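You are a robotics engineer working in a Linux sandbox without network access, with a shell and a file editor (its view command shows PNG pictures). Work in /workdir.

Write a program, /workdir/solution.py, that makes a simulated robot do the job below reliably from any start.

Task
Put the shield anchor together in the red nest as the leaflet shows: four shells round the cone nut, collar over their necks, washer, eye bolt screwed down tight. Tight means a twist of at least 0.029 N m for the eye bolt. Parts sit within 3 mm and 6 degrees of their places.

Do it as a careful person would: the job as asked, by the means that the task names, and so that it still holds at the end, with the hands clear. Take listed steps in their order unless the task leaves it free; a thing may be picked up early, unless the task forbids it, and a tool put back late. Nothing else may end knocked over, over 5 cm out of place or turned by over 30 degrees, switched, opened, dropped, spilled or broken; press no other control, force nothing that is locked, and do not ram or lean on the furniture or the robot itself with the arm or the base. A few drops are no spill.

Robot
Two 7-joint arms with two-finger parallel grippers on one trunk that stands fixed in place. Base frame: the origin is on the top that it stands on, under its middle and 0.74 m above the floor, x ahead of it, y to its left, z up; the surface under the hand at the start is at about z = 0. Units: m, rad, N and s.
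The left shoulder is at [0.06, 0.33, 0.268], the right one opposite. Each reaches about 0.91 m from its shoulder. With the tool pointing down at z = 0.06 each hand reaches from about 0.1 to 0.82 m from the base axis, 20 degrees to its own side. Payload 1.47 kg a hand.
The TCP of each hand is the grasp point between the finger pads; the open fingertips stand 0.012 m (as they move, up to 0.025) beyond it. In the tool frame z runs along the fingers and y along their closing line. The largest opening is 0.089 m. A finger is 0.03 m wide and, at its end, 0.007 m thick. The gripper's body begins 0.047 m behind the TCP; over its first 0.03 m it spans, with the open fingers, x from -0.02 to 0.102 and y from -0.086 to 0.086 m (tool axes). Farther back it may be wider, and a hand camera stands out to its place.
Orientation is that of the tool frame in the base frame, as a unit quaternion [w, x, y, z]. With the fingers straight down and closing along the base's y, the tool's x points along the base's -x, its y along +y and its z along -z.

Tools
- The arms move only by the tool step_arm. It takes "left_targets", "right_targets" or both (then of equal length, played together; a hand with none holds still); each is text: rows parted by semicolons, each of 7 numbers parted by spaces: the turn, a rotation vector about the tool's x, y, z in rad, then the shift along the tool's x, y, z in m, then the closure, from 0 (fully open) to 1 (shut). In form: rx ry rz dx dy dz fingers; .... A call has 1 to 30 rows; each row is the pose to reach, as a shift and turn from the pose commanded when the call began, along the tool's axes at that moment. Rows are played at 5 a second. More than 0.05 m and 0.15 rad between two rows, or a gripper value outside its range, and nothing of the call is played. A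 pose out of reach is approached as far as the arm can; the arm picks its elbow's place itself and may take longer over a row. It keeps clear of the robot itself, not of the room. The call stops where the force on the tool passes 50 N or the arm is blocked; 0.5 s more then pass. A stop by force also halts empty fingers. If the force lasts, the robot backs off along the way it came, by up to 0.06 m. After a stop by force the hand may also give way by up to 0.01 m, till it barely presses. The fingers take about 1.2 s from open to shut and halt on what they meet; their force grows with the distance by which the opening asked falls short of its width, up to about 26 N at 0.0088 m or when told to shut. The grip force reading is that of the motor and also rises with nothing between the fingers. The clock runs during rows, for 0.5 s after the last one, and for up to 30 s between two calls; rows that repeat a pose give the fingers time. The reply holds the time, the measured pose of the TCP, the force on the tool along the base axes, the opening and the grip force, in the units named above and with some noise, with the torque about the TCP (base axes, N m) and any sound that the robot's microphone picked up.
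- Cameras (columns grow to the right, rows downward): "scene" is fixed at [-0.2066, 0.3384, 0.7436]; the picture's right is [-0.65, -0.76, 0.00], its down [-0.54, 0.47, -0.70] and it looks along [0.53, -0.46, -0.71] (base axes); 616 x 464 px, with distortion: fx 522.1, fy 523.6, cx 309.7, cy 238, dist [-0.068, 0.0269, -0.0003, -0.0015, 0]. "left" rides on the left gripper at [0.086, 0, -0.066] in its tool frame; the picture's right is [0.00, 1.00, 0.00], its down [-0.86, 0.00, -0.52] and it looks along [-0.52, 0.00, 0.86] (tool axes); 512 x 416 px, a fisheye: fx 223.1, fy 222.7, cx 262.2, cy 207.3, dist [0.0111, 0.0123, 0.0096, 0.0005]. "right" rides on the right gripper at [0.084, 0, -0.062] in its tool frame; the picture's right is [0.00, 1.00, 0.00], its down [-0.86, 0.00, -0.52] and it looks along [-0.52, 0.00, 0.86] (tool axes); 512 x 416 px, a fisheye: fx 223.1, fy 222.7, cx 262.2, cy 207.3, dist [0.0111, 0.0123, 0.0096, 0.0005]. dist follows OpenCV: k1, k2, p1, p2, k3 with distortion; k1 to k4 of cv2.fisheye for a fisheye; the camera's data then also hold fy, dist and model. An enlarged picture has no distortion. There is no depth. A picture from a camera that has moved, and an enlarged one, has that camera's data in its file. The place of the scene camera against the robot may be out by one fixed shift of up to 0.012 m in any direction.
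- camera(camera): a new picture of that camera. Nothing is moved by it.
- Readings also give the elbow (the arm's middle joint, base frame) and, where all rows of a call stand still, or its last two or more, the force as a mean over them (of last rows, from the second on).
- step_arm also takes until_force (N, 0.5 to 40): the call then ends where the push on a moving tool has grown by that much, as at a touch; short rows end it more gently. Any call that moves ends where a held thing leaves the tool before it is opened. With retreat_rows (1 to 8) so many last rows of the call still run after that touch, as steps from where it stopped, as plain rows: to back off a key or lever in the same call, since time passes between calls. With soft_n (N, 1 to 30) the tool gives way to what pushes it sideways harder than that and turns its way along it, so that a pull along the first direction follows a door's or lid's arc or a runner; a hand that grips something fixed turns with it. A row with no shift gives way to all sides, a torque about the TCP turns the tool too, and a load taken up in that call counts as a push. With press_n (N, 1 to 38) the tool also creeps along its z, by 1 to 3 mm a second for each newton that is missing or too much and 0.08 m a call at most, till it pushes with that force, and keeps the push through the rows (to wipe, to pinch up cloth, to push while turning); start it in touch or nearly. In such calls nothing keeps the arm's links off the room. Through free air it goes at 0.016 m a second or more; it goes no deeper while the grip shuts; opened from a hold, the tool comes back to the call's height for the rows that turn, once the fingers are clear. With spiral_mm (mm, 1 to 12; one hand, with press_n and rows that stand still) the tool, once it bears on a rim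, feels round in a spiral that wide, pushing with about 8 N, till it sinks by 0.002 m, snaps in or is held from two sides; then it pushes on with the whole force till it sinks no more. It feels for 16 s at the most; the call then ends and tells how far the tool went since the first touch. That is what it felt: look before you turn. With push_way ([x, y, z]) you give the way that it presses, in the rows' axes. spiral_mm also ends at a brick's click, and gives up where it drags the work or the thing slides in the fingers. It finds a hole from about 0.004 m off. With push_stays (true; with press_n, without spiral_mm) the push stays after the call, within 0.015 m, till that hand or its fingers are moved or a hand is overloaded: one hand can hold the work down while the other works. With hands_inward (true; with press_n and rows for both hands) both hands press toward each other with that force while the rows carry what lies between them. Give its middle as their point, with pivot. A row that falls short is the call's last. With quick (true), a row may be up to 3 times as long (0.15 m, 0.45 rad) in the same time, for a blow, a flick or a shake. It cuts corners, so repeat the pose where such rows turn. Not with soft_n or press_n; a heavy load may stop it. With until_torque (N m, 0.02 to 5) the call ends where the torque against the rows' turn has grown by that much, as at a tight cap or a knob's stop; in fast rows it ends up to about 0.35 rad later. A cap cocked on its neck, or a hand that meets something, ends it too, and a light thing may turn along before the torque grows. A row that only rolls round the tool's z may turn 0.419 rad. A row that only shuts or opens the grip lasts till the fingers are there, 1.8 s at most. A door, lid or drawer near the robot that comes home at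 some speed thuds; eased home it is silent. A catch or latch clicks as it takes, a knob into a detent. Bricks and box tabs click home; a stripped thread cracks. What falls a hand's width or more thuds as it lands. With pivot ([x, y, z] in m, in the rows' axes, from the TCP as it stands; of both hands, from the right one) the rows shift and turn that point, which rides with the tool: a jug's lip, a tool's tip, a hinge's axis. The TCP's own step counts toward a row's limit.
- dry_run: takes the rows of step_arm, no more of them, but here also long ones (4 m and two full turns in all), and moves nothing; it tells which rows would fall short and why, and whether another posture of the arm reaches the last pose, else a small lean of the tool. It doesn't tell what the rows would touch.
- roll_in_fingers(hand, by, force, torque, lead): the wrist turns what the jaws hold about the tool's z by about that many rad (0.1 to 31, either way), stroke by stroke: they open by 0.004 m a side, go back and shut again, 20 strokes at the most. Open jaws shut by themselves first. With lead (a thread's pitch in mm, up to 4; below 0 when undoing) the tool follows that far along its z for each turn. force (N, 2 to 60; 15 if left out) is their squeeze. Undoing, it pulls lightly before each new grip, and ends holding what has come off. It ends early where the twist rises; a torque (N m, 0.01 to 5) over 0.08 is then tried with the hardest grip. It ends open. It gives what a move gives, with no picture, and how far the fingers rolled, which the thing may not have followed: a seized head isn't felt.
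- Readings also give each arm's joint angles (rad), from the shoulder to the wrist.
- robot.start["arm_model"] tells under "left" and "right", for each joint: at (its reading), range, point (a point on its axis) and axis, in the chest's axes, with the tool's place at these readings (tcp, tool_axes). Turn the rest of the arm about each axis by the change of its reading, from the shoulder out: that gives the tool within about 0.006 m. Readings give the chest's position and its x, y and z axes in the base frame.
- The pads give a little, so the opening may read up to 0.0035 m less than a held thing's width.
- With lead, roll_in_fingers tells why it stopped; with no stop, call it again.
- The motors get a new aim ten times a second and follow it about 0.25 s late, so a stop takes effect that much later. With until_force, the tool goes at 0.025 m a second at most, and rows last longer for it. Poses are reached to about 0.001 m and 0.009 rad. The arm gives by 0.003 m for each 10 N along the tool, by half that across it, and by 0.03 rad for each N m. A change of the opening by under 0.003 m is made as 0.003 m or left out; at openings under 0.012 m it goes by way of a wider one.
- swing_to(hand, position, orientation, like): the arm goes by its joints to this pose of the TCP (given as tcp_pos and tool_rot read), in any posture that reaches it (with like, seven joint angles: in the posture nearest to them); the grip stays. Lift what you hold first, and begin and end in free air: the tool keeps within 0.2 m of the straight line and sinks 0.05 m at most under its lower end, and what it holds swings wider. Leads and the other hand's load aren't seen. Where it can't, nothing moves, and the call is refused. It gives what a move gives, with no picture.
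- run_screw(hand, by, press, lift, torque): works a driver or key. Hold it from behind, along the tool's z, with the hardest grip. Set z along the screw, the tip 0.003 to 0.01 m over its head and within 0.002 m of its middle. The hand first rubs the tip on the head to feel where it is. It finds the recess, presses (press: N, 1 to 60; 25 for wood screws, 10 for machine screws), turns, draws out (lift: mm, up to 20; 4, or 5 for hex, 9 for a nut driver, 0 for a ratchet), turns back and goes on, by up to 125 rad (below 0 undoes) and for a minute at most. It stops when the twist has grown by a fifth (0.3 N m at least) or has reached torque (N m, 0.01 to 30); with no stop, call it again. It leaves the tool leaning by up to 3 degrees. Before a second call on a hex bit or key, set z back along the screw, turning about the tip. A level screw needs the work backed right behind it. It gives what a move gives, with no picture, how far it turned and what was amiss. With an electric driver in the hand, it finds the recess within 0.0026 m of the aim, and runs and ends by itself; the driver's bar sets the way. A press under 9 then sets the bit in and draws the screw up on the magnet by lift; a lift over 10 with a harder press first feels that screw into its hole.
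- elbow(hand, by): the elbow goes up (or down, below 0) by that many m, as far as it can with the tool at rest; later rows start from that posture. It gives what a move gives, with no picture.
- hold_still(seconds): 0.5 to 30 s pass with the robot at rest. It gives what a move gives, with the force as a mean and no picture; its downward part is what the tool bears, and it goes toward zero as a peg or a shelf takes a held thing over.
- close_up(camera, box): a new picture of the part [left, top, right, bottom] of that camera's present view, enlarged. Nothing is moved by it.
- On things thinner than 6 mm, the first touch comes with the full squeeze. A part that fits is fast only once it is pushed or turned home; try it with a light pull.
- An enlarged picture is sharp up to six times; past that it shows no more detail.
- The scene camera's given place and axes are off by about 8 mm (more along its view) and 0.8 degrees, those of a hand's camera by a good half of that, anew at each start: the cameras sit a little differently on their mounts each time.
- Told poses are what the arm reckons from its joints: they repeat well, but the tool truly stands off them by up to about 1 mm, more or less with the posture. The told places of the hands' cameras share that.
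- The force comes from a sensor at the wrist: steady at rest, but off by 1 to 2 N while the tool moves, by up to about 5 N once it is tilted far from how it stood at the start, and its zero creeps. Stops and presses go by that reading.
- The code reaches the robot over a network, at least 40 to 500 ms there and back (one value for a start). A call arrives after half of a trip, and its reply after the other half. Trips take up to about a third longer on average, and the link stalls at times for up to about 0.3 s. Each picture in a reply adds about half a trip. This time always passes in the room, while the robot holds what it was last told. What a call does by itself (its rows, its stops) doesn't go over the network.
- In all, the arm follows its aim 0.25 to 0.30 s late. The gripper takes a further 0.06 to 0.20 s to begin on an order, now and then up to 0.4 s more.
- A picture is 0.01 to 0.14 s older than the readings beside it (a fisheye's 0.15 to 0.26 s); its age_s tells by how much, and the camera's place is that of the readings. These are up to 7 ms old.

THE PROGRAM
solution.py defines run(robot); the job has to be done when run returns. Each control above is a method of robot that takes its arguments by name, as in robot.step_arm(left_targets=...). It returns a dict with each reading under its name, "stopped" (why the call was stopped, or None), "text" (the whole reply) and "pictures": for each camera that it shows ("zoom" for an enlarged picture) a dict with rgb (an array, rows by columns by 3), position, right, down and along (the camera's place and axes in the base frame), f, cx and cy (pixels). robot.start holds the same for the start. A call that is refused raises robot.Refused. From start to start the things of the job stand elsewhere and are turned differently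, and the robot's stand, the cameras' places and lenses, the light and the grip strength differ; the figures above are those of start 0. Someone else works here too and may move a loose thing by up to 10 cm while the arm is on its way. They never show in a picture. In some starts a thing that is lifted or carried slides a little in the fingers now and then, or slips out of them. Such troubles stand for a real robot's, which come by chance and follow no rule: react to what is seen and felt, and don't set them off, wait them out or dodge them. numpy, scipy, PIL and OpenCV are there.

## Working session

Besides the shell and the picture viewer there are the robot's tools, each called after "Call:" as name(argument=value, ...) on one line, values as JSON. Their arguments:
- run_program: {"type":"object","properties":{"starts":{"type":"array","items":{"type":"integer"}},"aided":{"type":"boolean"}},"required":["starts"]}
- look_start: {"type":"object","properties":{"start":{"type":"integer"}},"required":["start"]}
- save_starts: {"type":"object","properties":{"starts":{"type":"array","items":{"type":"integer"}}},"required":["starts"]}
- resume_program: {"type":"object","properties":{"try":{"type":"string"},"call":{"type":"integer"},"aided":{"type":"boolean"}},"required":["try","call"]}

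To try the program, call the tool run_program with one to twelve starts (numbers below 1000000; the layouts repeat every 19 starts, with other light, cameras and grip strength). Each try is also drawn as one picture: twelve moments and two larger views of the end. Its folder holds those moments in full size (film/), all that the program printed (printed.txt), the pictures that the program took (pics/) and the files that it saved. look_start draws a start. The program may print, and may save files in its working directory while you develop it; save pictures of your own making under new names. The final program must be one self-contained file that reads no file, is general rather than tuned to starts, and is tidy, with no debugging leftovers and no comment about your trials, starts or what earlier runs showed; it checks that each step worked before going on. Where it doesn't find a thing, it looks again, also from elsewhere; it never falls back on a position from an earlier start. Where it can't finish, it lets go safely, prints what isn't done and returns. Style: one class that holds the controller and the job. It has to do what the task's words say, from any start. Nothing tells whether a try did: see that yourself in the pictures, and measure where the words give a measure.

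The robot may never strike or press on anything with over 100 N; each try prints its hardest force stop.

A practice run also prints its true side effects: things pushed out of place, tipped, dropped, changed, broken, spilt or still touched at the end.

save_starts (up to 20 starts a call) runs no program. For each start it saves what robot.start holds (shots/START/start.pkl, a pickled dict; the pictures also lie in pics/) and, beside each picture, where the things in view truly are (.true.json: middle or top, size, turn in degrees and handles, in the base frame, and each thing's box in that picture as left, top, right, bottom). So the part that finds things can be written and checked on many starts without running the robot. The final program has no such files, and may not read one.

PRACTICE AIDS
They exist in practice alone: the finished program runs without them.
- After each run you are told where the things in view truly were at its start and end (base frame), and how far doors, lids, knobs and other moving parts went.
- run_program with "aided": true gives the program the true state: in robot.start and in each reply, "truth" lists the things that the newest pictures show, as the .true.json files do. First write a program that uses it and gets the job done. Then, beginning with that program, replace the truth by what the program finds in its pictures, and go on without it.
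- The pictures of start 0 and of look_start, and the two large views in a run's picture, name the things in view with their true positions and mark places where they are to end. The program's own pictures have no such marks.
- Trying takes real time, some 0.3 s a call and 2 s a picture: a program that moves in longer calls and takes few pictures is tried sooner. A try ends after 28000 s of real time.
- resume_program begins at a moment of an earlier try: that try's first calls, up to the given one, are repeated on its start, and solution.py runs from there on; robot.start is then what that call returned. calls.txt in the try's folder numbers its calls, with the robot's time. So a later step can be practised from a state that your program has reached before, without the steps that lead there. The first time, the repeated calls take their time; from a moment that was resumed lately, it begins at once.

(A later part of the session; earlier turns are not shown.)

```bash
cd /workdir && wc -l src/*.py && cat build.sh && ls runs | tail -30 && free -m && nproc
```

```text
  181 src/p1_geometry.py
  118 src/p2_models.py
  306 src/p3_vision.py
  125 src/p4_motion.py
  671 src/p5_job.py
 1401 total
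#!/bin/bash
# ./build.sh dev | final
cd /workdir; cat src/p[1-5]*.py > /tmp/sol.py
[ "$1" = dev ] && cat dev/tail.py >> /tmp/sol.py
python -m py_compile /tmp/sol.py && cp /tmp/sol.py solution.py && wc -l solution.py
020_start18
020_start2
020_start5
021_start2
022_start2
023_start0
023_start1
023_start10
023_start11
023_start12
023_start18
023_start3
023_start4
023_start6
023_start7
023_start8
023_start9
024_start9
025_start1
025_start13
025_start14
025_start15
025_start16
025_start17
025_start2
025_start3
025_start4
025_start5
025_start7
025_start9
               total        used        free      shared  buff/cache   available
Mem:            3984         346        3464          13         404        3638
Swap:              0           0           0
2
```

```bash
cd /workdir && cat src/p1_geometry.py src/p2_models.py
```

```text
"""Puts a shield anchor together: cone nut, four shells, collar, washer and eye bolt.

Lengths are in mm and angles in rad; a pose is a 4 x 4 matrix in the base frame. Every
thing has a small model, whose edges are fitted to the pictures of the hand cameras and
whose solid keeps the hands clear of it.
"""
from functools import lru_cache
from itertools import accumulate
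from types import SimpleNamespace as Record

import cv2
import numpy as np
from scipy.spatial.transform import Rotation

PI = np.pi
norm = np.linalg.norm
inverse = np.linalg.inv


# ------------------------------------------------------------------------------- poses

def frame(origin=(0, 0, 0), turn=(0, 0, 0)):
    """The pose, or stack of poses, with this origin and rotation vector."""
    origin, turn = np.broadcast_arrays(np.asarray(origin, float), np.asarray(turn, float))
    pose = np.zeros(origin.shape[:-1] + (4, 4))
    rotation = Rotation.from_rotvec(turn.reshape(-1, 3).copy()).as_matrix()
    pose[..., :3, :3] = rotation.reshape(origin.shape + (3,))
    pose[..., :3, 3] = origin
    pose[..., 3, 3] = 1
    return pose


def carry(pose, points):
    """Points given in a pose's own axes, in the axes that the pose is given in."""
    origin = pose[..., None, :3, 3] if pose.ndim > 2 else pose[:3, 3]
    return np.asarray(points, float) @ np.swapaxes(pose[..., :3, :3], -1, -2) + origin


def turn_of(pose):
    return Rotation.from_matrix(pose[..., :3, :3]).as_rotvec()


def heading_of(vector):
    return np.arctan2(vector[1], vector[0])


def wrap(angle, period=2 * PI):
    return (angle + period / 2) % period - period / 2


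def unit(vectors):
    return vectors / np.maximum(norm(vectors, axis=-1, keepdims=True), 1e-9)


def raised(pose, height):
    return frame((0, 0, height)) @ pose


def downward(origin, heading):
    """A tool pose with the fingers down and the camera towards the heading."""
    return frame(origin, (0, 0, heading)) @ frame(turn=(PI, 0, 0))


def grid(*axes):
    return np.stack(np.meshgrid(*axes, indexing='ij'), -1).reshape(-1, len(axes))


# ------------------------------------------------------------------------------ shapes
# A shape has edges and a distance function. An edge point is a row of place, direction
# and radius; with a radius it stands for the outline of a rod round that place.

def solid(edges, distance):
    place, radius = edges[:, :3], abs(edges[:, 6:])
    outward = unit(np.cross(edges[:, 3:6], np.random.default_rng(0).normal(size=place.shape)))
    return Record(edges=edges, distance=distance, surface=place + radius * outward,
                  low=(place - radius).min(0) - 1, high=(place + radius).max(0) + 1)


def line(start, end, step, radii=(0, 0)):
    start, end = np.array([*start, radii[0]], float), np.array([*end, radii[1]], float)
    count = max(1, round(norm((end - start)[:3]) / step))
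    points = start + (end - start) * ((np.arange(count) + 0.5) / count)[:, None]
    return np.c_[points[:, :3], np.tile(unit((end - start)[:3]), (count, 1)), points[:, 3]]


def arc(radius, height, step, half=PI, thickness=0):
    count = max(6, round(2 * half * radius / step))
    angle = half * (2 * (np.arange(count) + 0.5) / count - 1)
    x, y, zero = np.cos(angle), np.sin(angle), np.zeros(count)
    return np.c_[radius * x, radius * y, zero + height, -y, x, zero, zero + thickness]


def block(low, high, step=5.0):
    low, high = np.array(low, float), np.array(high, float)
    corners = grid(*zip(low, high))
    edges = [line(a, b, step) for a in corners for b in corners
             if np.sum(a != b) == 1 and np.all(a <= b)]

    def distance(points):
        out = np.maximum(low - points, points - high)
        return norm(np.maximum(out, 0), axis=-1) + np.minimum(out.max(-1), 0)
    return solid(np.vstack(edges), distance)


def lathe(profile, step=2.5, gap=None):
    """A closed (radius, height) outline turned round z; with a gap, a quarter of that."""
    profile = np.array(profile, float)
    sides = list(zip(profile, np.roll(profile, -1, 0)))

    def half(radius):
        return PI if gap is None else PI / 4 - np.arcsin(gap / radius)

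    def corner(radius, height, sign):
        return radius * np.cos(half(radius)), sign * radius * np.sin(half(radius)), height

    edges = [arc(radius, height, step, half(radius)) for radius, height in profile if radius]
    for (r0, z0), (r1, z1) in sides:
        for sign in (1, -1):
            if gap is not None:
                edges.append(line(corner(r0, z0, sign), corner(r1, z1, sign), step))
            elif z1 - z0 > 3 * abs(r1 - r0) and r0:
                edges.append(line((0, 0, z0), (0, 0, z1), step, (sign * r0, sign * r1)))

    def distance(points):
        x, y, z = np.moveaxis(points, -1, 0)
        r, nearest, inside = np.hypot(x, y), np.inf, False
        for (r0, z0), (r1, z1) in sides:
            if r0 or r1:
                dr, dz, pr, pz = r1 - r0, z1 - z0, r - r0, z - z0
                part = np.clip((pr * dr + pz * dz) / (dr * dr + dz * dz), 0, 1)
                nearest = np.minimum(nearest, (pr - part * dr) ** 2 + (pz - part * dz) ** 2)
                inside = inside ^ (((z0 > z) != (z1 > z)) & ((pr * dz - pz * dr) * dz < 0))
        result = np.where(inside, -1, 1) * np.sqrt(nearest)
        return result if gap is None else np.maximum(result, (abs(y) - x) / 2 ** 0.5 + gap)
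    return solid(np.vstack(edges), distance)


def post(radius, low, high, step=2.5):
    return lathe([(0, low), (radius, low), (radius, high), (0, high)], step)


def ring(radius, thickness, step=4.0):
    def distance(points):
        x, y, z = np.moveaxis(points, -1, 0)
        return np.hypot(np.hypot(x, y) - radius, z) - thickness
    edges = [arc(radius, 0, step, thickness=sign * thickness) for sign in (1, -1)]
    return solid(np.vstack(edges), distance)


def moved(shape, origin=(0, 0, 0), turn=(0, 0, 0)):
    pose = frame(origin, turn)
    back, edges = inverse(pose), shape.edges
    return solid(np.c_[carry(pose, edges[:, :3]), edges[:, 3:6] @ pose[:3, :3].T, edges[:, 6]],
                 lambda points: shape.distance(carry(back, points)))


def joined(*shapes):
    return solid(np.vstack([shape.edges for shape in shapes]),
                 lambda points: np.min([shape.distance(points) for shape in shapes], 0))


def drilled(shape, hole):
    return solid(np.vstack([shape.edges, hole.edges[shape.distance(hole.edges[:, :3]) < 0.1]]),
                 lambda points: np.maximum(shape.distance(points), -hole.distance(points)))


def distance_to(things, points, limit):
    """How far each point lies from the nearest of the things, up to the limit."""
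    nearest = np.full(np.shape(points)[:-1], float(limit))
    low, high = (bound(points, tuple(range(points.ndim - 1)), initial=start)
                 for bound, start in ((np.min, 1e6), (np.max, -1e6)))
    for item in things:
        shape = item.shape
        corners = carry(item.pose, grid(*zip(shape.low, shape.high)))
        if np.all(corners.min(0) < high + limit) and np.all(corners.max(0) > low - limit):
            local = carry(inverse(item.pose), points)
            near = np.all((local > shape.low - limit) & (local < shape.high + limit), -1)
            nearest[near] = np.minimum(nearest[near], shape.distance(local[near]))
    return nearest


# ------------------------------------------------------------------------------ models

OPEN = 88.8                       # the widest opening of the fingers
WIDE = 75.0                       # an opening at which the fingers clear the eye all round
PITCH = 2.0                       # of the eye bolt's thread
STROKE = (1.9, -1.7)              # the tool's twists between which it turns the eye
TIGHT = 0.029                     # the least twist of the eye bolt, in N m
WIND_UP = 0.26                    # how far past whole turns from where it was put in the eye bolt comes tight
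ELBOW_ROOM = 480.0                # how far out to its side an elbow may go with no fear of a wall
HOME = (-0.57, -0.87, 0.14, 2.48, 0.11, 1.52, 1.08)   # the joint angles of a parked arm, its elbow tucked in
LYING = (0, PI / 2, 0)            # the turn that lays a part's own z along x
FLIPPED = (PI, 0, 0)
SPINS = np.arange(-PI, PI, PI / 12)


def fingertip(width):
    """How far the fingertips stand beyond the TCP at this opening."""
    return np.sqrt(55 ** 2 - ((width - 17) / 2) ** 2) - 31


def finger_outline():
    """Those edges of the open fingers that the hand's own camera sees well."""
    ends = [((16.7, 2.5, 0), (16.7, 6.4, 0), 1), ((16.7, 6.94, -2), (16.7, 6.94, -35), 2.5),
            ((16.7, 2.5, -37.3), (16.7, 6.4, -37.3), 1.3), ((15.5, 0, -5), (15.5, 0, -33), 3.5),
            ((-13.7, 0, -4), (-13.7, 0, -33), 2.5), ((11, 0, 1.18), (-11, 0, 1.18), 2.2),
            ((11, 0, -36.1), (-11, 0, -36.1), 2.8)]
    edges = np.vstack([line(*end) for end in ends]) + (0, 44.35, 8.66, 0, 0, 0, 0)
    return solid(np.vstack([edges, edges * (1, -1, 1, 1, -1, 1, 1)]), lambda points: np.ones(len(points)))


@lru_cache(None)
def hand_shape(width):
    """The fingers, their links, the body, the camera and the wrist, in the tool frame."""
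    y, z = width / 2, fingertip(width)
    finger = joined(block((-15, y, z - 38), (15, y + 7, z), 4),
                    block((-8, y + 7, z - 38), (8, y + 14, z - 11), 6),
                    block((-13, y, z - 56), (13, y + 22, z - 38), 8),
                    block((-17, 0.6 * y + 5, -47), (17, 0.85 * y + 38, z - 56), 10))
    return joined(finger, moved(finger, turn=(0, 0, PI)),
                  block((-20, -0.6 * y - 59, -80), (20, 0.6 * y + 59, -47), 12),
                  block((-38, -58, -150), (38, 58, -72), 16),
                  block((66, -17, -82), (102, 17, -47), 12),
                  block((38, -9, -130), (92, 9, -82), 16),
                  post(48, -300, -150, 30))


def kind(shape, colour='brass', rests=(), headings=(-PI, PI), step=3.0, round=False, **handling):
    """What is known of a sort of thing: its shape, its colour and the ways it may lie.

    A part also has its seat, the height at which it ends up in the nest; the heights over
    that at which it enters and is let go; and its grips by the top, the side and the bottom:
    the middle of the grip, how far the fingertips go past it, and the width between them.
    """
    points = np.random.default_rng(0).uniform(shape.low - 6, shape.high + 6, (40000, 3))
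    depth, outline = shape.distance(points), shape.edges[:, :3]
    return Record(shape=shape, colour=colour, rests=rests or [frame()], headings=headings, step=step, round=round,
                  size=norm(np.ptp(outline, axis=0) + 14) / 2, middle=(outline.min(0) + outline.max(0)) / 2,
                  body=points[depth < 0][:48], halo=points[(depth > 4) & (depth < 7)][:48], **handling)


SHELL_SLOTS = [frame((x - 9.5, y, 14)) for x in (-34, 34) for y in (-32, 32)]
WASHER_PEG = frame((34, -36, 23))

MAST_FOOT = kind(joined(post(47, 0, 55, 8), post(34, 55, 84, 8), block((-125, -26, 84), (70, 26, 105))))
MAST = kind(post(22, 105, 600, 15))
ARM_FOOT = kind(lathe([(0, 0), (64, 0), (64, 12), (50, 12), (50, 180), (85, 200), (85, 320), (0, 320)], 12))
NEST = kind(joined(drilled(block((-22, -22, 8.5), (22, 22, 37), 4),
                           lathe([(0, 12.5), (13.15, 12.5), (13.15, 35), (15.45, 37), (15.45, 40), (0, 40)], 3)),
                   block((-22, -54, 0), (22, 54, 8.5)),
                   *[moved(post(7.5, 8.5, 14, 8), (0, y, 0)) for y in (-38, 38)]),
            'red', headings=(-PI / 2, PI / 2), step=4.0)
SHELL_HOLDER = kind(joined(block((-62, -58, 0), (62, 58, 14), 8),
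                           *[block((x - 8.8, y - 15, 14), (x + 8.8, y + 15, 38), 10)
                             for x in (-34, 34) for y in (-32, 32)]),
                    headings=(PI / 2, 3 * PI / 2), step=6.0)
BOLT_HOLDER = kind(joined(block((-66, -66, 0), (66, 66, 14), 8),
                          drilled(block((12, 12, 14), (60, 60, 58), 6), moved(post(8.4, 14, 58.05, 4), (36, 36, 0))),
                          moved(post(5.3, 14, 28, 6), (34, -36, 0))), step=6.0)
LEAFLET = kind(moved(block((0, -211, 0), (2, 211, 298), 14), (0, 0, 3), (0, 0.52, 0)),
               None, headings=(-0.5, 0.5), step=16.0)

NUT = kind(lathe([(8.5, 0), (13, 0), (13, 5), (10.8, 5), (9.4, 35), (8.5, 35)], 2.0),
           rests=[frame(), frame((0, 0, 35), FLIPPED), frame((-17, 0, 13.5), (0, PI / 2 + 0.12, 0))], round=True,
           seat=12.5, entry=28, release=0,
           top=((0, 0, 35), 9, 19.4), side=((0, 0, 6), 8, 26), bottom=((0, 0, 0), 9, 26))
SHELL = kind(lathe([(11, 0), (12.8, 0), (12.8, 82), (11.1, 82), (11.1, 90), (9.5, 92),
                    (8.3, 92), (8.3, 33), (9.7, 30)], 2.0, gap=0.55),
             rests=[frame((-46, 0, 12.8), LYING), frame((46, 0, -6.2), (0, -PI / 2, 0))],
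             seat=17.5, entry=25, release=10.5, top=((8.68, 0, 92), 8, 4.8), side=((0, 0, 40), 13, 17.3))
SLEEVE = kind(post(12.8, 38, 99))                                 # the four shells together in the nest
COLLAR = kind(lathe([(11.3, 0), (13.15, 0), (13.15, 11), (12.15, 12), (8.7, 12), (8.7, 10), (11.3, 10)], 2.0),
              rests=[frame(), frame((0, 0, 12), FLIPPED), frame((-6, 0, 13.15), LYING)], round=True,
              seat=99.5, entry=13, release=0,
              top=((0, 0, 12), 9, 26.3), side=((0, 0, -11), 8, 26.3), bottom=((0, 0, 0), 4, 26.3))
WASHER = kind(lathe([(8.5, 0), (15, 0), (15, 3), (8.5, 3)], 2.0), round=True,
              seat=111.5, entry=7, release=0, top=((0, 0, 3), 7, 30))
BOLT = kind(joined(lathe([(0, -80), (6.8, -80), (7.8, -78.5), (7.8, 0), (17.5, 0), (17.5, 4), (11, 11), (0, 11)], 3),
                   moved(ring(24.3, 6.2), (0, 0, 36.5), (PI / 2, 0, 0))),
            rests=[frame((0, 0, 17.5), LYING) @ frame(turn=(0, 0, PI / 2 + roll)) for roll in (-0.4, 0, 0.4)],
            seat=115.5, entry=82, release=12, top=((0, 0, 67), 32, 12.4), side=((0, 0, -21), 9, 15.2))


def thing(name, sort, pose=None):
    return Record(name=name, kind=sort, shape=sort.shape, pose=pose, match=0.0)


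def middle(item):
    return carry(item.pose, item.kind.middle)


def loosened(item, shift, tilt, spin=None, lift=None, axes=None):
    """The thing, with the slack for a fit: sideways, up, and about the level and upright axes."""
    item.axes = frame(middle(item)) if axes is None else axes
    item.slack = np.array([shift, shift, shift if lift is None else lift,
                           tilt, tilt, tilt if spin is None else spin])
    return item
```

```bash
cd /workdir && cat src/p3_vision.py
```

```text
# ---------------------------------------------------------------------------- pictures

def camera_pose(picture):
    left, _, right = np.linalg.svd(np.array([picture[key] for key in ('right', 'down', 'along')]).T)
    pose = frame(1000 * np.array(picture['position']))
    pose[:3, :3] = left @ right
    return pose


def project(lens, camera, points):
    """The pixels at which a camera in this pose shows the points."""
    x, y, z = np.moveaxis(carry(inverse(camera), points), -1, 0)
    side = np.maximum(np.hypot(x, y), 1e-9)
    angle = np.minimum(np.arctan2(side, z), 1.5)
    if lens.get('model') == 'fisheye':
        scale = angle * np.polyval([*lens['dist'][::-1], 1], angle ** 2) / side
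    else:
        scale = np.tan(angle) / side
    return np.stack([lens['cx'] + lens['f'] * x * scale,
                     lens['cy'] + lens.get('fy', lens['f']) * y * scale], -1)


def features(rgb):
    """Brightness, redness and yellowness, as logarithms so that the exposure drops out."""
    red, green, blue = np.moveaxis(np.log(cv2.GaussianBlur(rgb.astype(np.float32), (0, 0), 0.8) + 20), -1, 0)
    return np.dstack([(red + green + blue) / 3, 2 * (red - green), 2 * (green - blue)])


def inside(view, pixels, margin=4):
    size = np.array(view.image.shape[1::-1])
    return np.all((pixels > margin) & (pixels < size - 1 - margin), -1)


def outline(edges, eye):
    """The edge points as they show from the eye, which is given in the shape's own axes."""
    place, along, radius = edges[:, :3], edges[:, 3:6], edges[:, 6:]
    towards = eye[..., None, :] - place
    towards -= along * np.sum(towards * along, -1, keepdims=True)
    lean = np.clip(radius / norm(towards, axis=-1, keepdims=True), -1, 1)
    towards = unit(towards)
    return place + radius * (lean * towards + np.sqrt(1 - lean ** 2) * np.cross(along, towards))


def hidden(things, eye, points):
    """Which of the points the things hide from the eye."""
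    steps = np.cumsum(np.minimum(0.4 * 1.2 ** np.arange(48), 6))
    reach = np.minimum(steps, norm(eye - points, axis=1)[:, None] - 55)
    samples = points[:, None] + unit(eye - points)[:, None] * reach[..., None]
    return distance_to(things, samples, 0).min(1) < -0.15


def visible_edges(thing, view, others=()):
    eye = view.camera[:3, 3]
    points = carry(thing.pose, outline(thing.shape.edges, carry(inverse(thing.pose), eye)))
    shown = inside(view, project(view.lens, view.camera, points))
    shown[shown] = ~hidden([thing, *others], eye, points[shown])
    return thing.shape.edges[shown]


def edge_pixels(view, edges, pose):
    """Place, pixel and normal in the picture of each edge point, for a pose or a stack of them."""
    eye = (inverse(pose) @ view.camera)[..., :3, 3]
    local = outline(edges, eye)
    points = carry(pose, local)
    pixels = project(view.lens, view.camera, points)
    along = unit(project(view.lens, view.camera, carry(pose, local + 0.1 * edges[:, 3:6])) - pixels)
    return points, pixels, along[..., ::-1] * (1, -1)


def nearest_edge(image, pixels, normals, reach):
    """Offset along each normal, in pixels, and weight of the likeliest edge within the reach."""
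    offsets = np.arange(-reach - 1, reach + 1.01, 0.5)
    across = pixels[:, None] + normals[:, None] * offsets[:, None]
    along = normals[:, None, ::-1] * (1, -1)
    profile = np.mean([cv2.remap(image, (across + step * along).astype(np.float32), None, cv2.INTER_LINEAR,
                                 borderMode=cv2.BORDER_REPLICATE) for step in (-2, 0, 2)], 0)
    slope = norm(profile[:, 2:] - profile[:, :-2], axis=2)
    before, middle, after, offsets = slope[:, :-2], slope[:, 1:-1], slope[:, 2:], offsets[2:-2]
    merit = ((middle >= before) & (middle >= after)) * np.sqrt(middle) * np.exp(-0.7 * (offsets / reach) ** 2)
    best = np.arange(len(pixels)), merit.argmax(1)
    bend = np.minimum(before[best] - 2 * middle[best] + after[best], -1e-6)
    offset = offsets[best[1]] + np.clip(0.25 * (before[best] - after[best]) / bend, -0.5, 0.5)
    return offset, np.clip((middle[best] - 0.015) / 0.06, 0, 1) * (merit[best] > 0)


def fit(things, views, reaches, others=()):
    """Moves the things so that their edges fall on those in the views.

    A thing gives way by about its slack, three lengths and three angles in the frame that
    it names as its axes, and each view by about its drift. The reaches say, round by round,
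    how far in mm to look for an edge. Each thing is told its match: the share of its
    visible edges that were found. The views are given back as shifted.
    """
    count = 6 * len(things)
    stiffness = np.concatenate([thing.slack for thing in things] + [[view.drift] * 3 for view in views]) ** -2.0
    total = np.zeros(len(stiffness))
    pivots = [thing.axes.copy() for thing in things]
    starts = [thing.pose.copy() for thing in things]
    views = [Record(**{**vars(view), 'camera': view.camera.copy()}) for view in views]
    for thing in things:
        thing.match = thing.seen = 0
    for reach in reaches:
        rows = []
        for j, view in enumerate(views):
            for i, thing in enumerate(things):
                edges = visible_edges(thing, view, [*things[:i], *things[i + 1:], *others, *view.hands])
                if not len(edges):
                    continue
                points, pixels, normals = edge_pixels(view, edges, thing.pose)
                moves = project(view.lens, view.camera, points + 0.01 * np.eye(3)[:, None]) - pixels
                pull = np.sum(moves * normals, -1).T / 0.01
                scale = np.median(norm(pull, axis=1))
                span = np.clip(round(reach * scale), 2, 40)
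                offset, weight = nearest_edge(view.image, pixels, normals, span)
                axes, centre = pivots[i][:3, :3], carry(pivots[i], total[6 * i:6 * i + 3])
                slopes = np.zeros((len(points), len(total)))
                slopes[:, 6 * i:6 * i + 6] = np.c_[pull @ axes, np.cross(points - centre, pull) @ axes]
                slopes[:, count + 3 * j:count + 3 * j + 3] = -pull
                one = np.ones(len(points))
                rows.append((slopes, offset, weight, one * max(0.7, span / 5), one * max(1.0, 0.3 * scale), one * i))
        if not rows:
            break
        slopes, offset, weight, width, tolerance, owner = (np.concatenate(column) for column in zip(*rows))
        step = np.zeros(len(total))
        for _ in range(10):
            trust = weight / (1 + ((offset - slopes @ step) / width) ** 2) / (2 * width) ** 2
            step = np.linalg.solve(slopes.T @ (slopes * trust[:, None]) + np.diag(stiffness),
                                   slopes.T @ (trust * offset) - stiffness * total)
        total += step
        for j, view in enumerate(views):
            view.camera[:3, 3] += step[count + 3 * j:count + 3 * j + 3]
        found = (abs(offset - slopes @ step) < tolerance) & (weight > 0.15)
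        for i, thing in enumerate(things):
            change = frame(total[6 * i:6 * i + 3], total[6 * i + 3:6 * i + 6])
            thing.pose = pivots[i] @ change @ inverse(pivots[i]) @ starts[i]
            thing.seen = np.sum(owner == i)
            thing.match = found[owner == i].sum() / max(thing.seen, 1)
    return views


def edge_field(view, blur):
    """Per pixel, how clear an edge is near, with its direction as twice the angle."""
    blur = 1.5 ** max(0, round(np.log(blur) / np.log(1.5)))
    if blur not in view.fields:
        slope = cv2.Sobel(view.image, -1, 1, 0) + 1j * cv2.Sobel(view.image, -1, 0, 1)
        field = np.sum(slope ** 2, 2) / 64
        field = np.dstack([field.real, field.imag]) / (abs(field)[..., None] + 0.03 ** 2)
        view.fields[blur] = cv2.GaussianBlur(field, (0, 0), blur) * np.hypot(1, blur / 1.5)
    return view.fields[blur]


def look_up(view, image, pixels):
    """The image's values at the pixels, and zero outside the picture."""
    shown = inside(view, pixels, 1)
    column, row = np.moveaxis(np.where(shown[..., None], pixels + 0.5, 0).astype(int), -1, 0)
    values = image[row, column]
    values[~shown] = 0
    return values


def edge_score(poses, views, edges, blur):
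    """For each pose, how well the edges given per view lie on edges there, to within the blur in mm."""
    score = np.zeros(len(poses))
    for view, some in zip(views, edges):
        if len(some):
            points, pixels, normals = edge_pixels(view, some[::len(some) // 120 + 1], poses)
            scale = view.lens['f'] / norm(points[0].mean(0) - view.camera[:3, 3])
            field = look_up(view, edge_field(view, blur * scale), pixels)
            x, y = np.moveaxis(normals, -1, 0)
            score += np.mean(field[..., 0] * (x * x - y * y) + field[..., 1] * 2 * x * y, 1)
    return score


def align(item, views, others=()):
    """Brings a thing near its edges from as far off as its slack, by trying ever closer poses."""
    random = np.random.default_rng(0)
    edges = [visible_edges(item, view, [*others, *view.hands]) for view in views]
    blur = max(item.slack[:3].max(), item.slack[3:5].max() * item.kind.size / 2)
    twists = np.zeros((1, 6))
    for share in (1, 0.5, 0.25, 0.12):
        twists = np.vstack([twists, random.choice(twists, 300) + random.normal(0, share * item.slack, (300, 6))])
        poses = item.axes @ frame(twists[:, :3], twists[:, 3:]) @ inverse(item.axes) @ item.pose
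        score = edge_score(poses, views, edges, 0.3 * share * blur)
        order = np.argsort(0.004 * np.sum((twists / item.slack) ** 2, 1) - score / len(views))
        twists = twists[order[:12]]
    item.pose = poses[order[0]]


def track(item, beside, views, others):
    """Fits a thing and those beside it; if it does not match, looks for it three times as far round."""
    start, slack, outcomes = item.pose, item.slack, []
    item.match = 0
    for widening in (1, 3) if views else ():
        item.pose, item.slack = start, widening * slack
        align(item, views, [*beside, *others])
        fit([item, *beside], views, (2, 1.2, 0.8, 0.5), others)
        outcomes.append((item.match, item.pose))
        item.match, item.pose = max(outcomes, key=lambda outcome: outcome[0])
        if item.match > 0.55:
            break


def colour_map(view, colour, others):
    """Per pixel of a wide view: 1 for that colour, -1 for the bare table, 0 for the rest and the others."""
    pixels = project(view.lens, view.camera, grid(np.arange(50, 400, 10), np.arange(-420, 420, 10), [0]))
    samples = look_up(view, view.image, pixels)
    table = np.median(samples[samples[:, 0] > 0.85 * np.percentile(samples[:, 0], 90)], 0)
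    bright, red, yellow = np.moveaxis(view.image - table, -1, 0)
    own = red > 0.6 if colour == 'red' else (red > 0.11) & (red < 0.7)
    bare = (abs(red) < 0.07) & (yellow > -0.15) & (bright > -0.7)
    covered = np.zeros(own.shape, np.uint8)
    covered[round(0.78 * len(covered)):] = 1                      # the gripper's own body
    for item in others:
        pixels = edge_pixels(view, item.shape.edges, item.pose)[1]
        cv2.fillConvexPoly(covered, cv2.convexHull(np.round(pixels).astype(np.int32)), 1)
    return (own * 1.0 - bare) * (cv2.dilate(covered, np.ones((3, 3))) == 0)


def evidence(views, maps, points):
    """From -1 to 1: whether the views agree that something of the maps' colour is at the points."""
    votes = np.array([look_up(view, image, project(view.lens, view.camera, points))
                      for view, image in zip(views, maps)])
    return np.clip((votes.sum(0) + np.minimum(votes, 0).sum(0)) / np.maximum(abs(votes).sum(0), 2), -1, 1)


def brass_patches(views, others):
    """Places on the table, each as an array of cells, at which some small unknown brass thing lies."""
    maps = [colour_map(view, 'brass', others) for view in views]
    cells = np.stack(np.meshgrid(np.arange(-150, 650, 3.0), np.arange(-500, 520, 3.0), indexing='ij'), -1)
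    taken = np.zeros(cells.shape[:2], bool)
    for height in (4, 17):
        points = np.dstack([cells, np.full(taken.shape, height)])
        taken |= (evidence(views, maps, points) > 0.55) & (distance_to(others, points, 4) > 3)
    count, labels = cv2.connectedComponents(cv2.dilate(taken.astype(np.uint8), np.ones((5, 5))))
    return [cells[labels == label] for label in range(1, count) if 6 < taken[labels == label].sum() < 900]


def refine(item, views, others):
    """Fits a thing that is roughly known, first as it lies and then with leave to tilt."""
    step = item.kind.step
    align(loosened(item, step, 0.002, step / item.kind.size, 0.2), views, others)
    fit([loosened(item, step, 0.002, 0.2, 0.2)], views, (step, step / 2, step / 3), others)
    if hasattr(item.kind, 'seat') and item.match > 0.25:
        tilted = Record(**vars(item))
        align(loosened(tilted, 2, 4 / item.kind.size), views, others)
        fit([loosened(tilted, 2, 0.2)], views, (2, 1.5, 1), others)
        tilted.pose = raised(tilted.pose, -surface([tilted])[:, 2].min())
        fit([loosened(tilted, 2, 0.05, 0.1, 0.1)], views, (1.5, 1), others)
        if tilted.match > item.match + 0.04:
            vars(item).update(vars(tilted))
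    return item


def guesses(sort, cells, views, others):
    """Ways in which such a thing may lie over the cells, and how well each agrees with the colours seen."""
    if sort.colour is None:
        poses = np.concatenate([frame(np.c_[cells, 0 * cells[:, 0]], (0, 0, heading))
                                for heading in np.arange(*sort.headings, sort.step / sort.size)])
        return poses, np.zeros(len(poses))
    maps = [colour_map(view, sort.colour, others) for view in views]
    poses = [np.zeros((0, 4, 4))]
    for rest in sort.rests:
        core = carry(rest, sort.body)
        core = core[np.argmin(norm(core[:, :2], axis=1) + 0.5 * core[:, 2])]
        points = np.c_[cells, np.full(len(cells), core[2])]
        points = points[evidence(views, maps, points) > 0.2]
        round_part = sort.round and abs(rest[2, 2]) > 0.9
        headings = [0] if round_part else np.arange(*sort.headings, 1.5 * sort.step / sort.size)
        poses += [frame(points, (0, 0, heading)) @ frame(-core) @ rest for heading in headings]
    poses = np.concatenate(poses)
    for samples, keep in ((4, 10000), (12, 1500)):
        poses = poses[np.argsort(-evidence(views, maps, carry(poses, sort.body[:samples])).mean(1))[:keep]]
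    body, halo = carry(poses, sort.body), carry(poses, sort.halo)
    score = np.where(distance_to(others, body, 0) < -1, -1, evidence(views, maps, body)).mean(1)
    score -= 0.5 * ((evidence(views, maps, halo) > 0.5) & (halo[..., 2] > 0)).mean(1)
    keep = np.argsort(-score)[:300]
    return poses[keep], score[keep]


def search(sort, cells, wide, close, others):
    """How such a thing best lies over the cells: guessed in the wide views, proved in the close ones."""
    poses, score = guesses(sort, cells, wide, others)
    found = []
    if len(poses):
        score += 2 * edge_score(poses, close, [sort.shape.edges] * len(close), sort.step / 2) / len(close)
    while len(found) < 4 and score.max(initial=0) > 0.1 and not any(item.match > 0.8 for item in found):
        best = poses[score.argmax()]
        found.append(refine(thing('', sort, best), close, others))
        found[-1].merit = found[-1].match + 0.3 * score.max()
        probe = sort.body[:, 2:] * (0, 0, 1) if sort.round else sort.body
        score[norm(carry(poses, probe) - carry(best, probe), axis=-1).mean(1) < 3 * sort.step] = 0
    return max(found, key=lambda item: item.merit, default=Record(match=0, merit=0))


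def seam_direction(sleeve, view):
    """Where the seam that faces the camera lies: a complex number at four times its heading."""
    headings = heading_of(view.camera[:3, 3] - sleeve.pose[:3, 3]) + np.arange(-0.87, 0.87, 0.01)
    strips = grid([12.8], (-1.5, 0, 1.5), np.arange(55, 95, 2))
    points = carry(sleeve.pose @ frame(turn=headings[:, None] * (0, 0, 1)), strips)
    colours = look_up(view, view.image, project(view.lens, view.camera, points))
    left, centre, right = np.split(colours, 3, axis=1)
    contrast = np.sqrt(np.maximum(np.sum((centre - left) * (centre - right), -1), 0)).mean(1)
    weights = np.maximum(contrast - 0.6 * contrast.max(), 0)
    return np.average(np.exp(4j * headings), weights=weights + 1e-9) * min(1, contrast.max() / 0.08)
```

```bash
cd /workdir && cat src/p4_motion.py
```

```text
# ------------------------------------------------------------------------------ motion

def polar(hand, pose):
    """Reach, azimuth and height of the TCP from the arm's foot, and the tool's twist and tilt there."""
    offset = pose[:2, 3] - hand.foot[:2]
    local = frame(turn=(0, 0, -heading_of(offset))) @ pose
    axis = np.cross((0, 0, -1), local[:3, 2])
    tilt = unit(axis) * np.arctan2(norm(axis), -local[2, 2])
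    twist = heading_of((frame(turn=-tilt) @ local)[:, 0])
    return np.array([norm(offset), heading_of(offset), pose[2, 3], twist, *tilt[:2]])


def stretch(hand, pose):
    """How far the wrist is from a comfortable reach; under 1 is easy."""
    return ((polar(hand, backed(pose, 200))[0] - 400) / 260) ** 4


def strain(hand, pose):
    """How awkward a tool pose is for this arm, by reach, twist and tilt."""
    twist, sideways, inward = polar(hand, pose)[3:]
    return stretch(hand, pose) + (twist / 2.2) ** 6 + sideways ** 2 + (2 if inward > 0 else 1) * inward ** 2


def arm_of(model, chest):
    """The arm's joints and its tool in the base frame, at the joint angles that the model names."""
    tool = frame(1000 * np.add(model['tcp'], chest))
    tool[:3, :3] = np.transpose(model['tool_axes'])
    return Record(angles=np.array(model['at']), points=1000 * np.add(model['point'], chest),
                  axes=np.array(model['axis']), tool=tool)


def elbow_swing(hand, poses):
    """How far out to its side the elbow goes, as the arm follows the poses with the least turn of its joints."""
    arm, angles, farthest = hand.arm, hand.joints, 0
    for pose in [*poses, poses[-1]]:
        turns = frame(arm.points, arm.axes * (angles - arm.angles)[:, None]) @ frame(-arm.points)
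        links = np.array(list(accumulate(turns, np.matmul)))
        points, axes = carry(links, arm.points[:, None])[:, 0], np.einsum('nij,nj->ni', links[:, :3, :3], arm.axes)
        forearm = points[4] + axes[4] * np.dot(points[3] - points[4], axes[4])
        farthest = max(farthest, hand.side * points[3, 1], hand.side * forearm[1])
        tool = links[-1] @ arm.tool
        slopes = np.c_[np.cross(axes, tool[:3, 3] - points), axes].T
        wanted = np.r_[(pose - tool)[:3, 3], turn_of(pose @ inverse(tool))]
        angles = angles + np.clip(np.linalg.lstsq(slopes, wanted, rcond=None)[0], -0.4, 0.4)
    return farthest


def parked(hand):
    return downward((280, 410 * hand.side, 310), hand.side * PI / 2)


def in_rows(path, step):
    """Poses along a path, a function of the share of the way, close enough to be rows of a call."""
    poses = path(np.linspace(0, 1, 21)[:, None])
    moves = inverse(poses[:-1]) @ poses[1:]
    count = int(20 * max(norm(moves[:, :3, 3], axis=1).max() / step, norm(turn_of(moves), axis=1).max() / 0.13)) + 1
    return list(path(np.arange(1, count + 1)[:, None] / count))


def straight(start, goal, step=40):
    move = inverse(start) @ goal
    return in_rows(lambda share: start @ frame(share * move[:3, 3], share * turn_of(move)), step)


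def sweep(hand, start, goal):
    """A way round the arm's foot, on which the wrist does not pass its end stop."""
    first, last = polar(hand, start), polar(hand, goal)
    wrist = hand.side * hand.joints[6]
    first[3] = wrist + wrap(first[3] - wrist)

    def path(share):
        reach, azimuth, height, twist, sideways, inward = (first + share * (last - first)).T
        zero = 0 * reach
        return (frame(hand.foot, np.c_[zero, zero, azimuth]) @ frame(np.c_[reach, zero, height], np.c_[sideways, inward, zero])
                @ frame(turn=np.c_[zero, zero, twist]) @ frame(turn=FLIPPED))
    return in_rows(path, 42)


def helix(start, angle, pitch, step):
    """Poses that roll the tool by the angle, while it follows a thread of that pitch."""
    angles = np.linspace(0, angle, int(abs(angle) / step) + 2)[1:, None]
    return list(start @ frame(angles * (0, 0, pitch / (2 * PI)), angles * (0, 0, 1)))


def backed(pose, distance):
    """The tool pose, drawn back along the fingers."""
    return pose @ frame((0, 0, -distance))


def apart(first, second):
    """How far two poses lie apart, with a turn counted by what it moves 100 mm from the origin."""
    move = inverse(first) @ second
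    return norm(move[:3, 3]) + 100 * norm(turn_of(move))


def surface(things):
    return np.vstack([carry(item.pose, item.shape.surface) for item in things])


def clearance(bodies, poses, obstacles):
    """The least gap, up to 30 mm, between the obstacles and the bodies carried through the poses."""
    poses = np.array(poses)
    return min(distance_to(obstacles, carry(poses, surface(bodies)), 30).min(),
               distance_to(bodies, carry(inverse(poses), surface(obstacles)), 30).min())


def grips(part, end):
    """Tool poses in the part's frame that hold it by that end, each with what speaks against it."""
    centre, bite, width = getattr(part.kind, end)
    up = inverse(part.pose)[:3, 2]
    if end != 'side':
        spins = SPINS if part.kind.round else (0, PI) if part.kind is BOLT else (PI / 2, -PI / 2)
        ways = grid(spins, (0, -0.35, 0.35, 0.6) if part.kind.round and end == 'top' else [0], [0], [0])
    elif part.kind is SHELL:
        ways = grid([PI * (up[0] < 0)], [0], (0, 15), [0])
    else:
        ways = grid(heading_of(up) + np.linspace(-0.5, 0.5, 5), *[(0, 0.3), (0, 12), (0, 4)] if part.kind is BOLT else [[0]] * 3)
        ways[:, 2] += 40 * ways[:, 1]                             # a leaning finger needs more room beside the eye
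    facing = {'top': (0, 0, 0), 'side': PI * unit(np.array([1, 0, 1])), 'bottom': FLIPPED}[end]
    for spin, lean, lower, shallower in ways:
        site = frame(np.subtract(centre, (0, 0, lower)), (0, 0, spin)) @ frame(turn=facing)
        tip = downward((0, 0, 7 * abs(np.sin(lean)) + shallower - bite), 0) @ frame(turn=(0, lean, 0))
        yield site @ tip @ frame((8 * np.sign(lean), 0, -fingertip(width))), lean ** 2 + lower / 15 + shallower / 8
```

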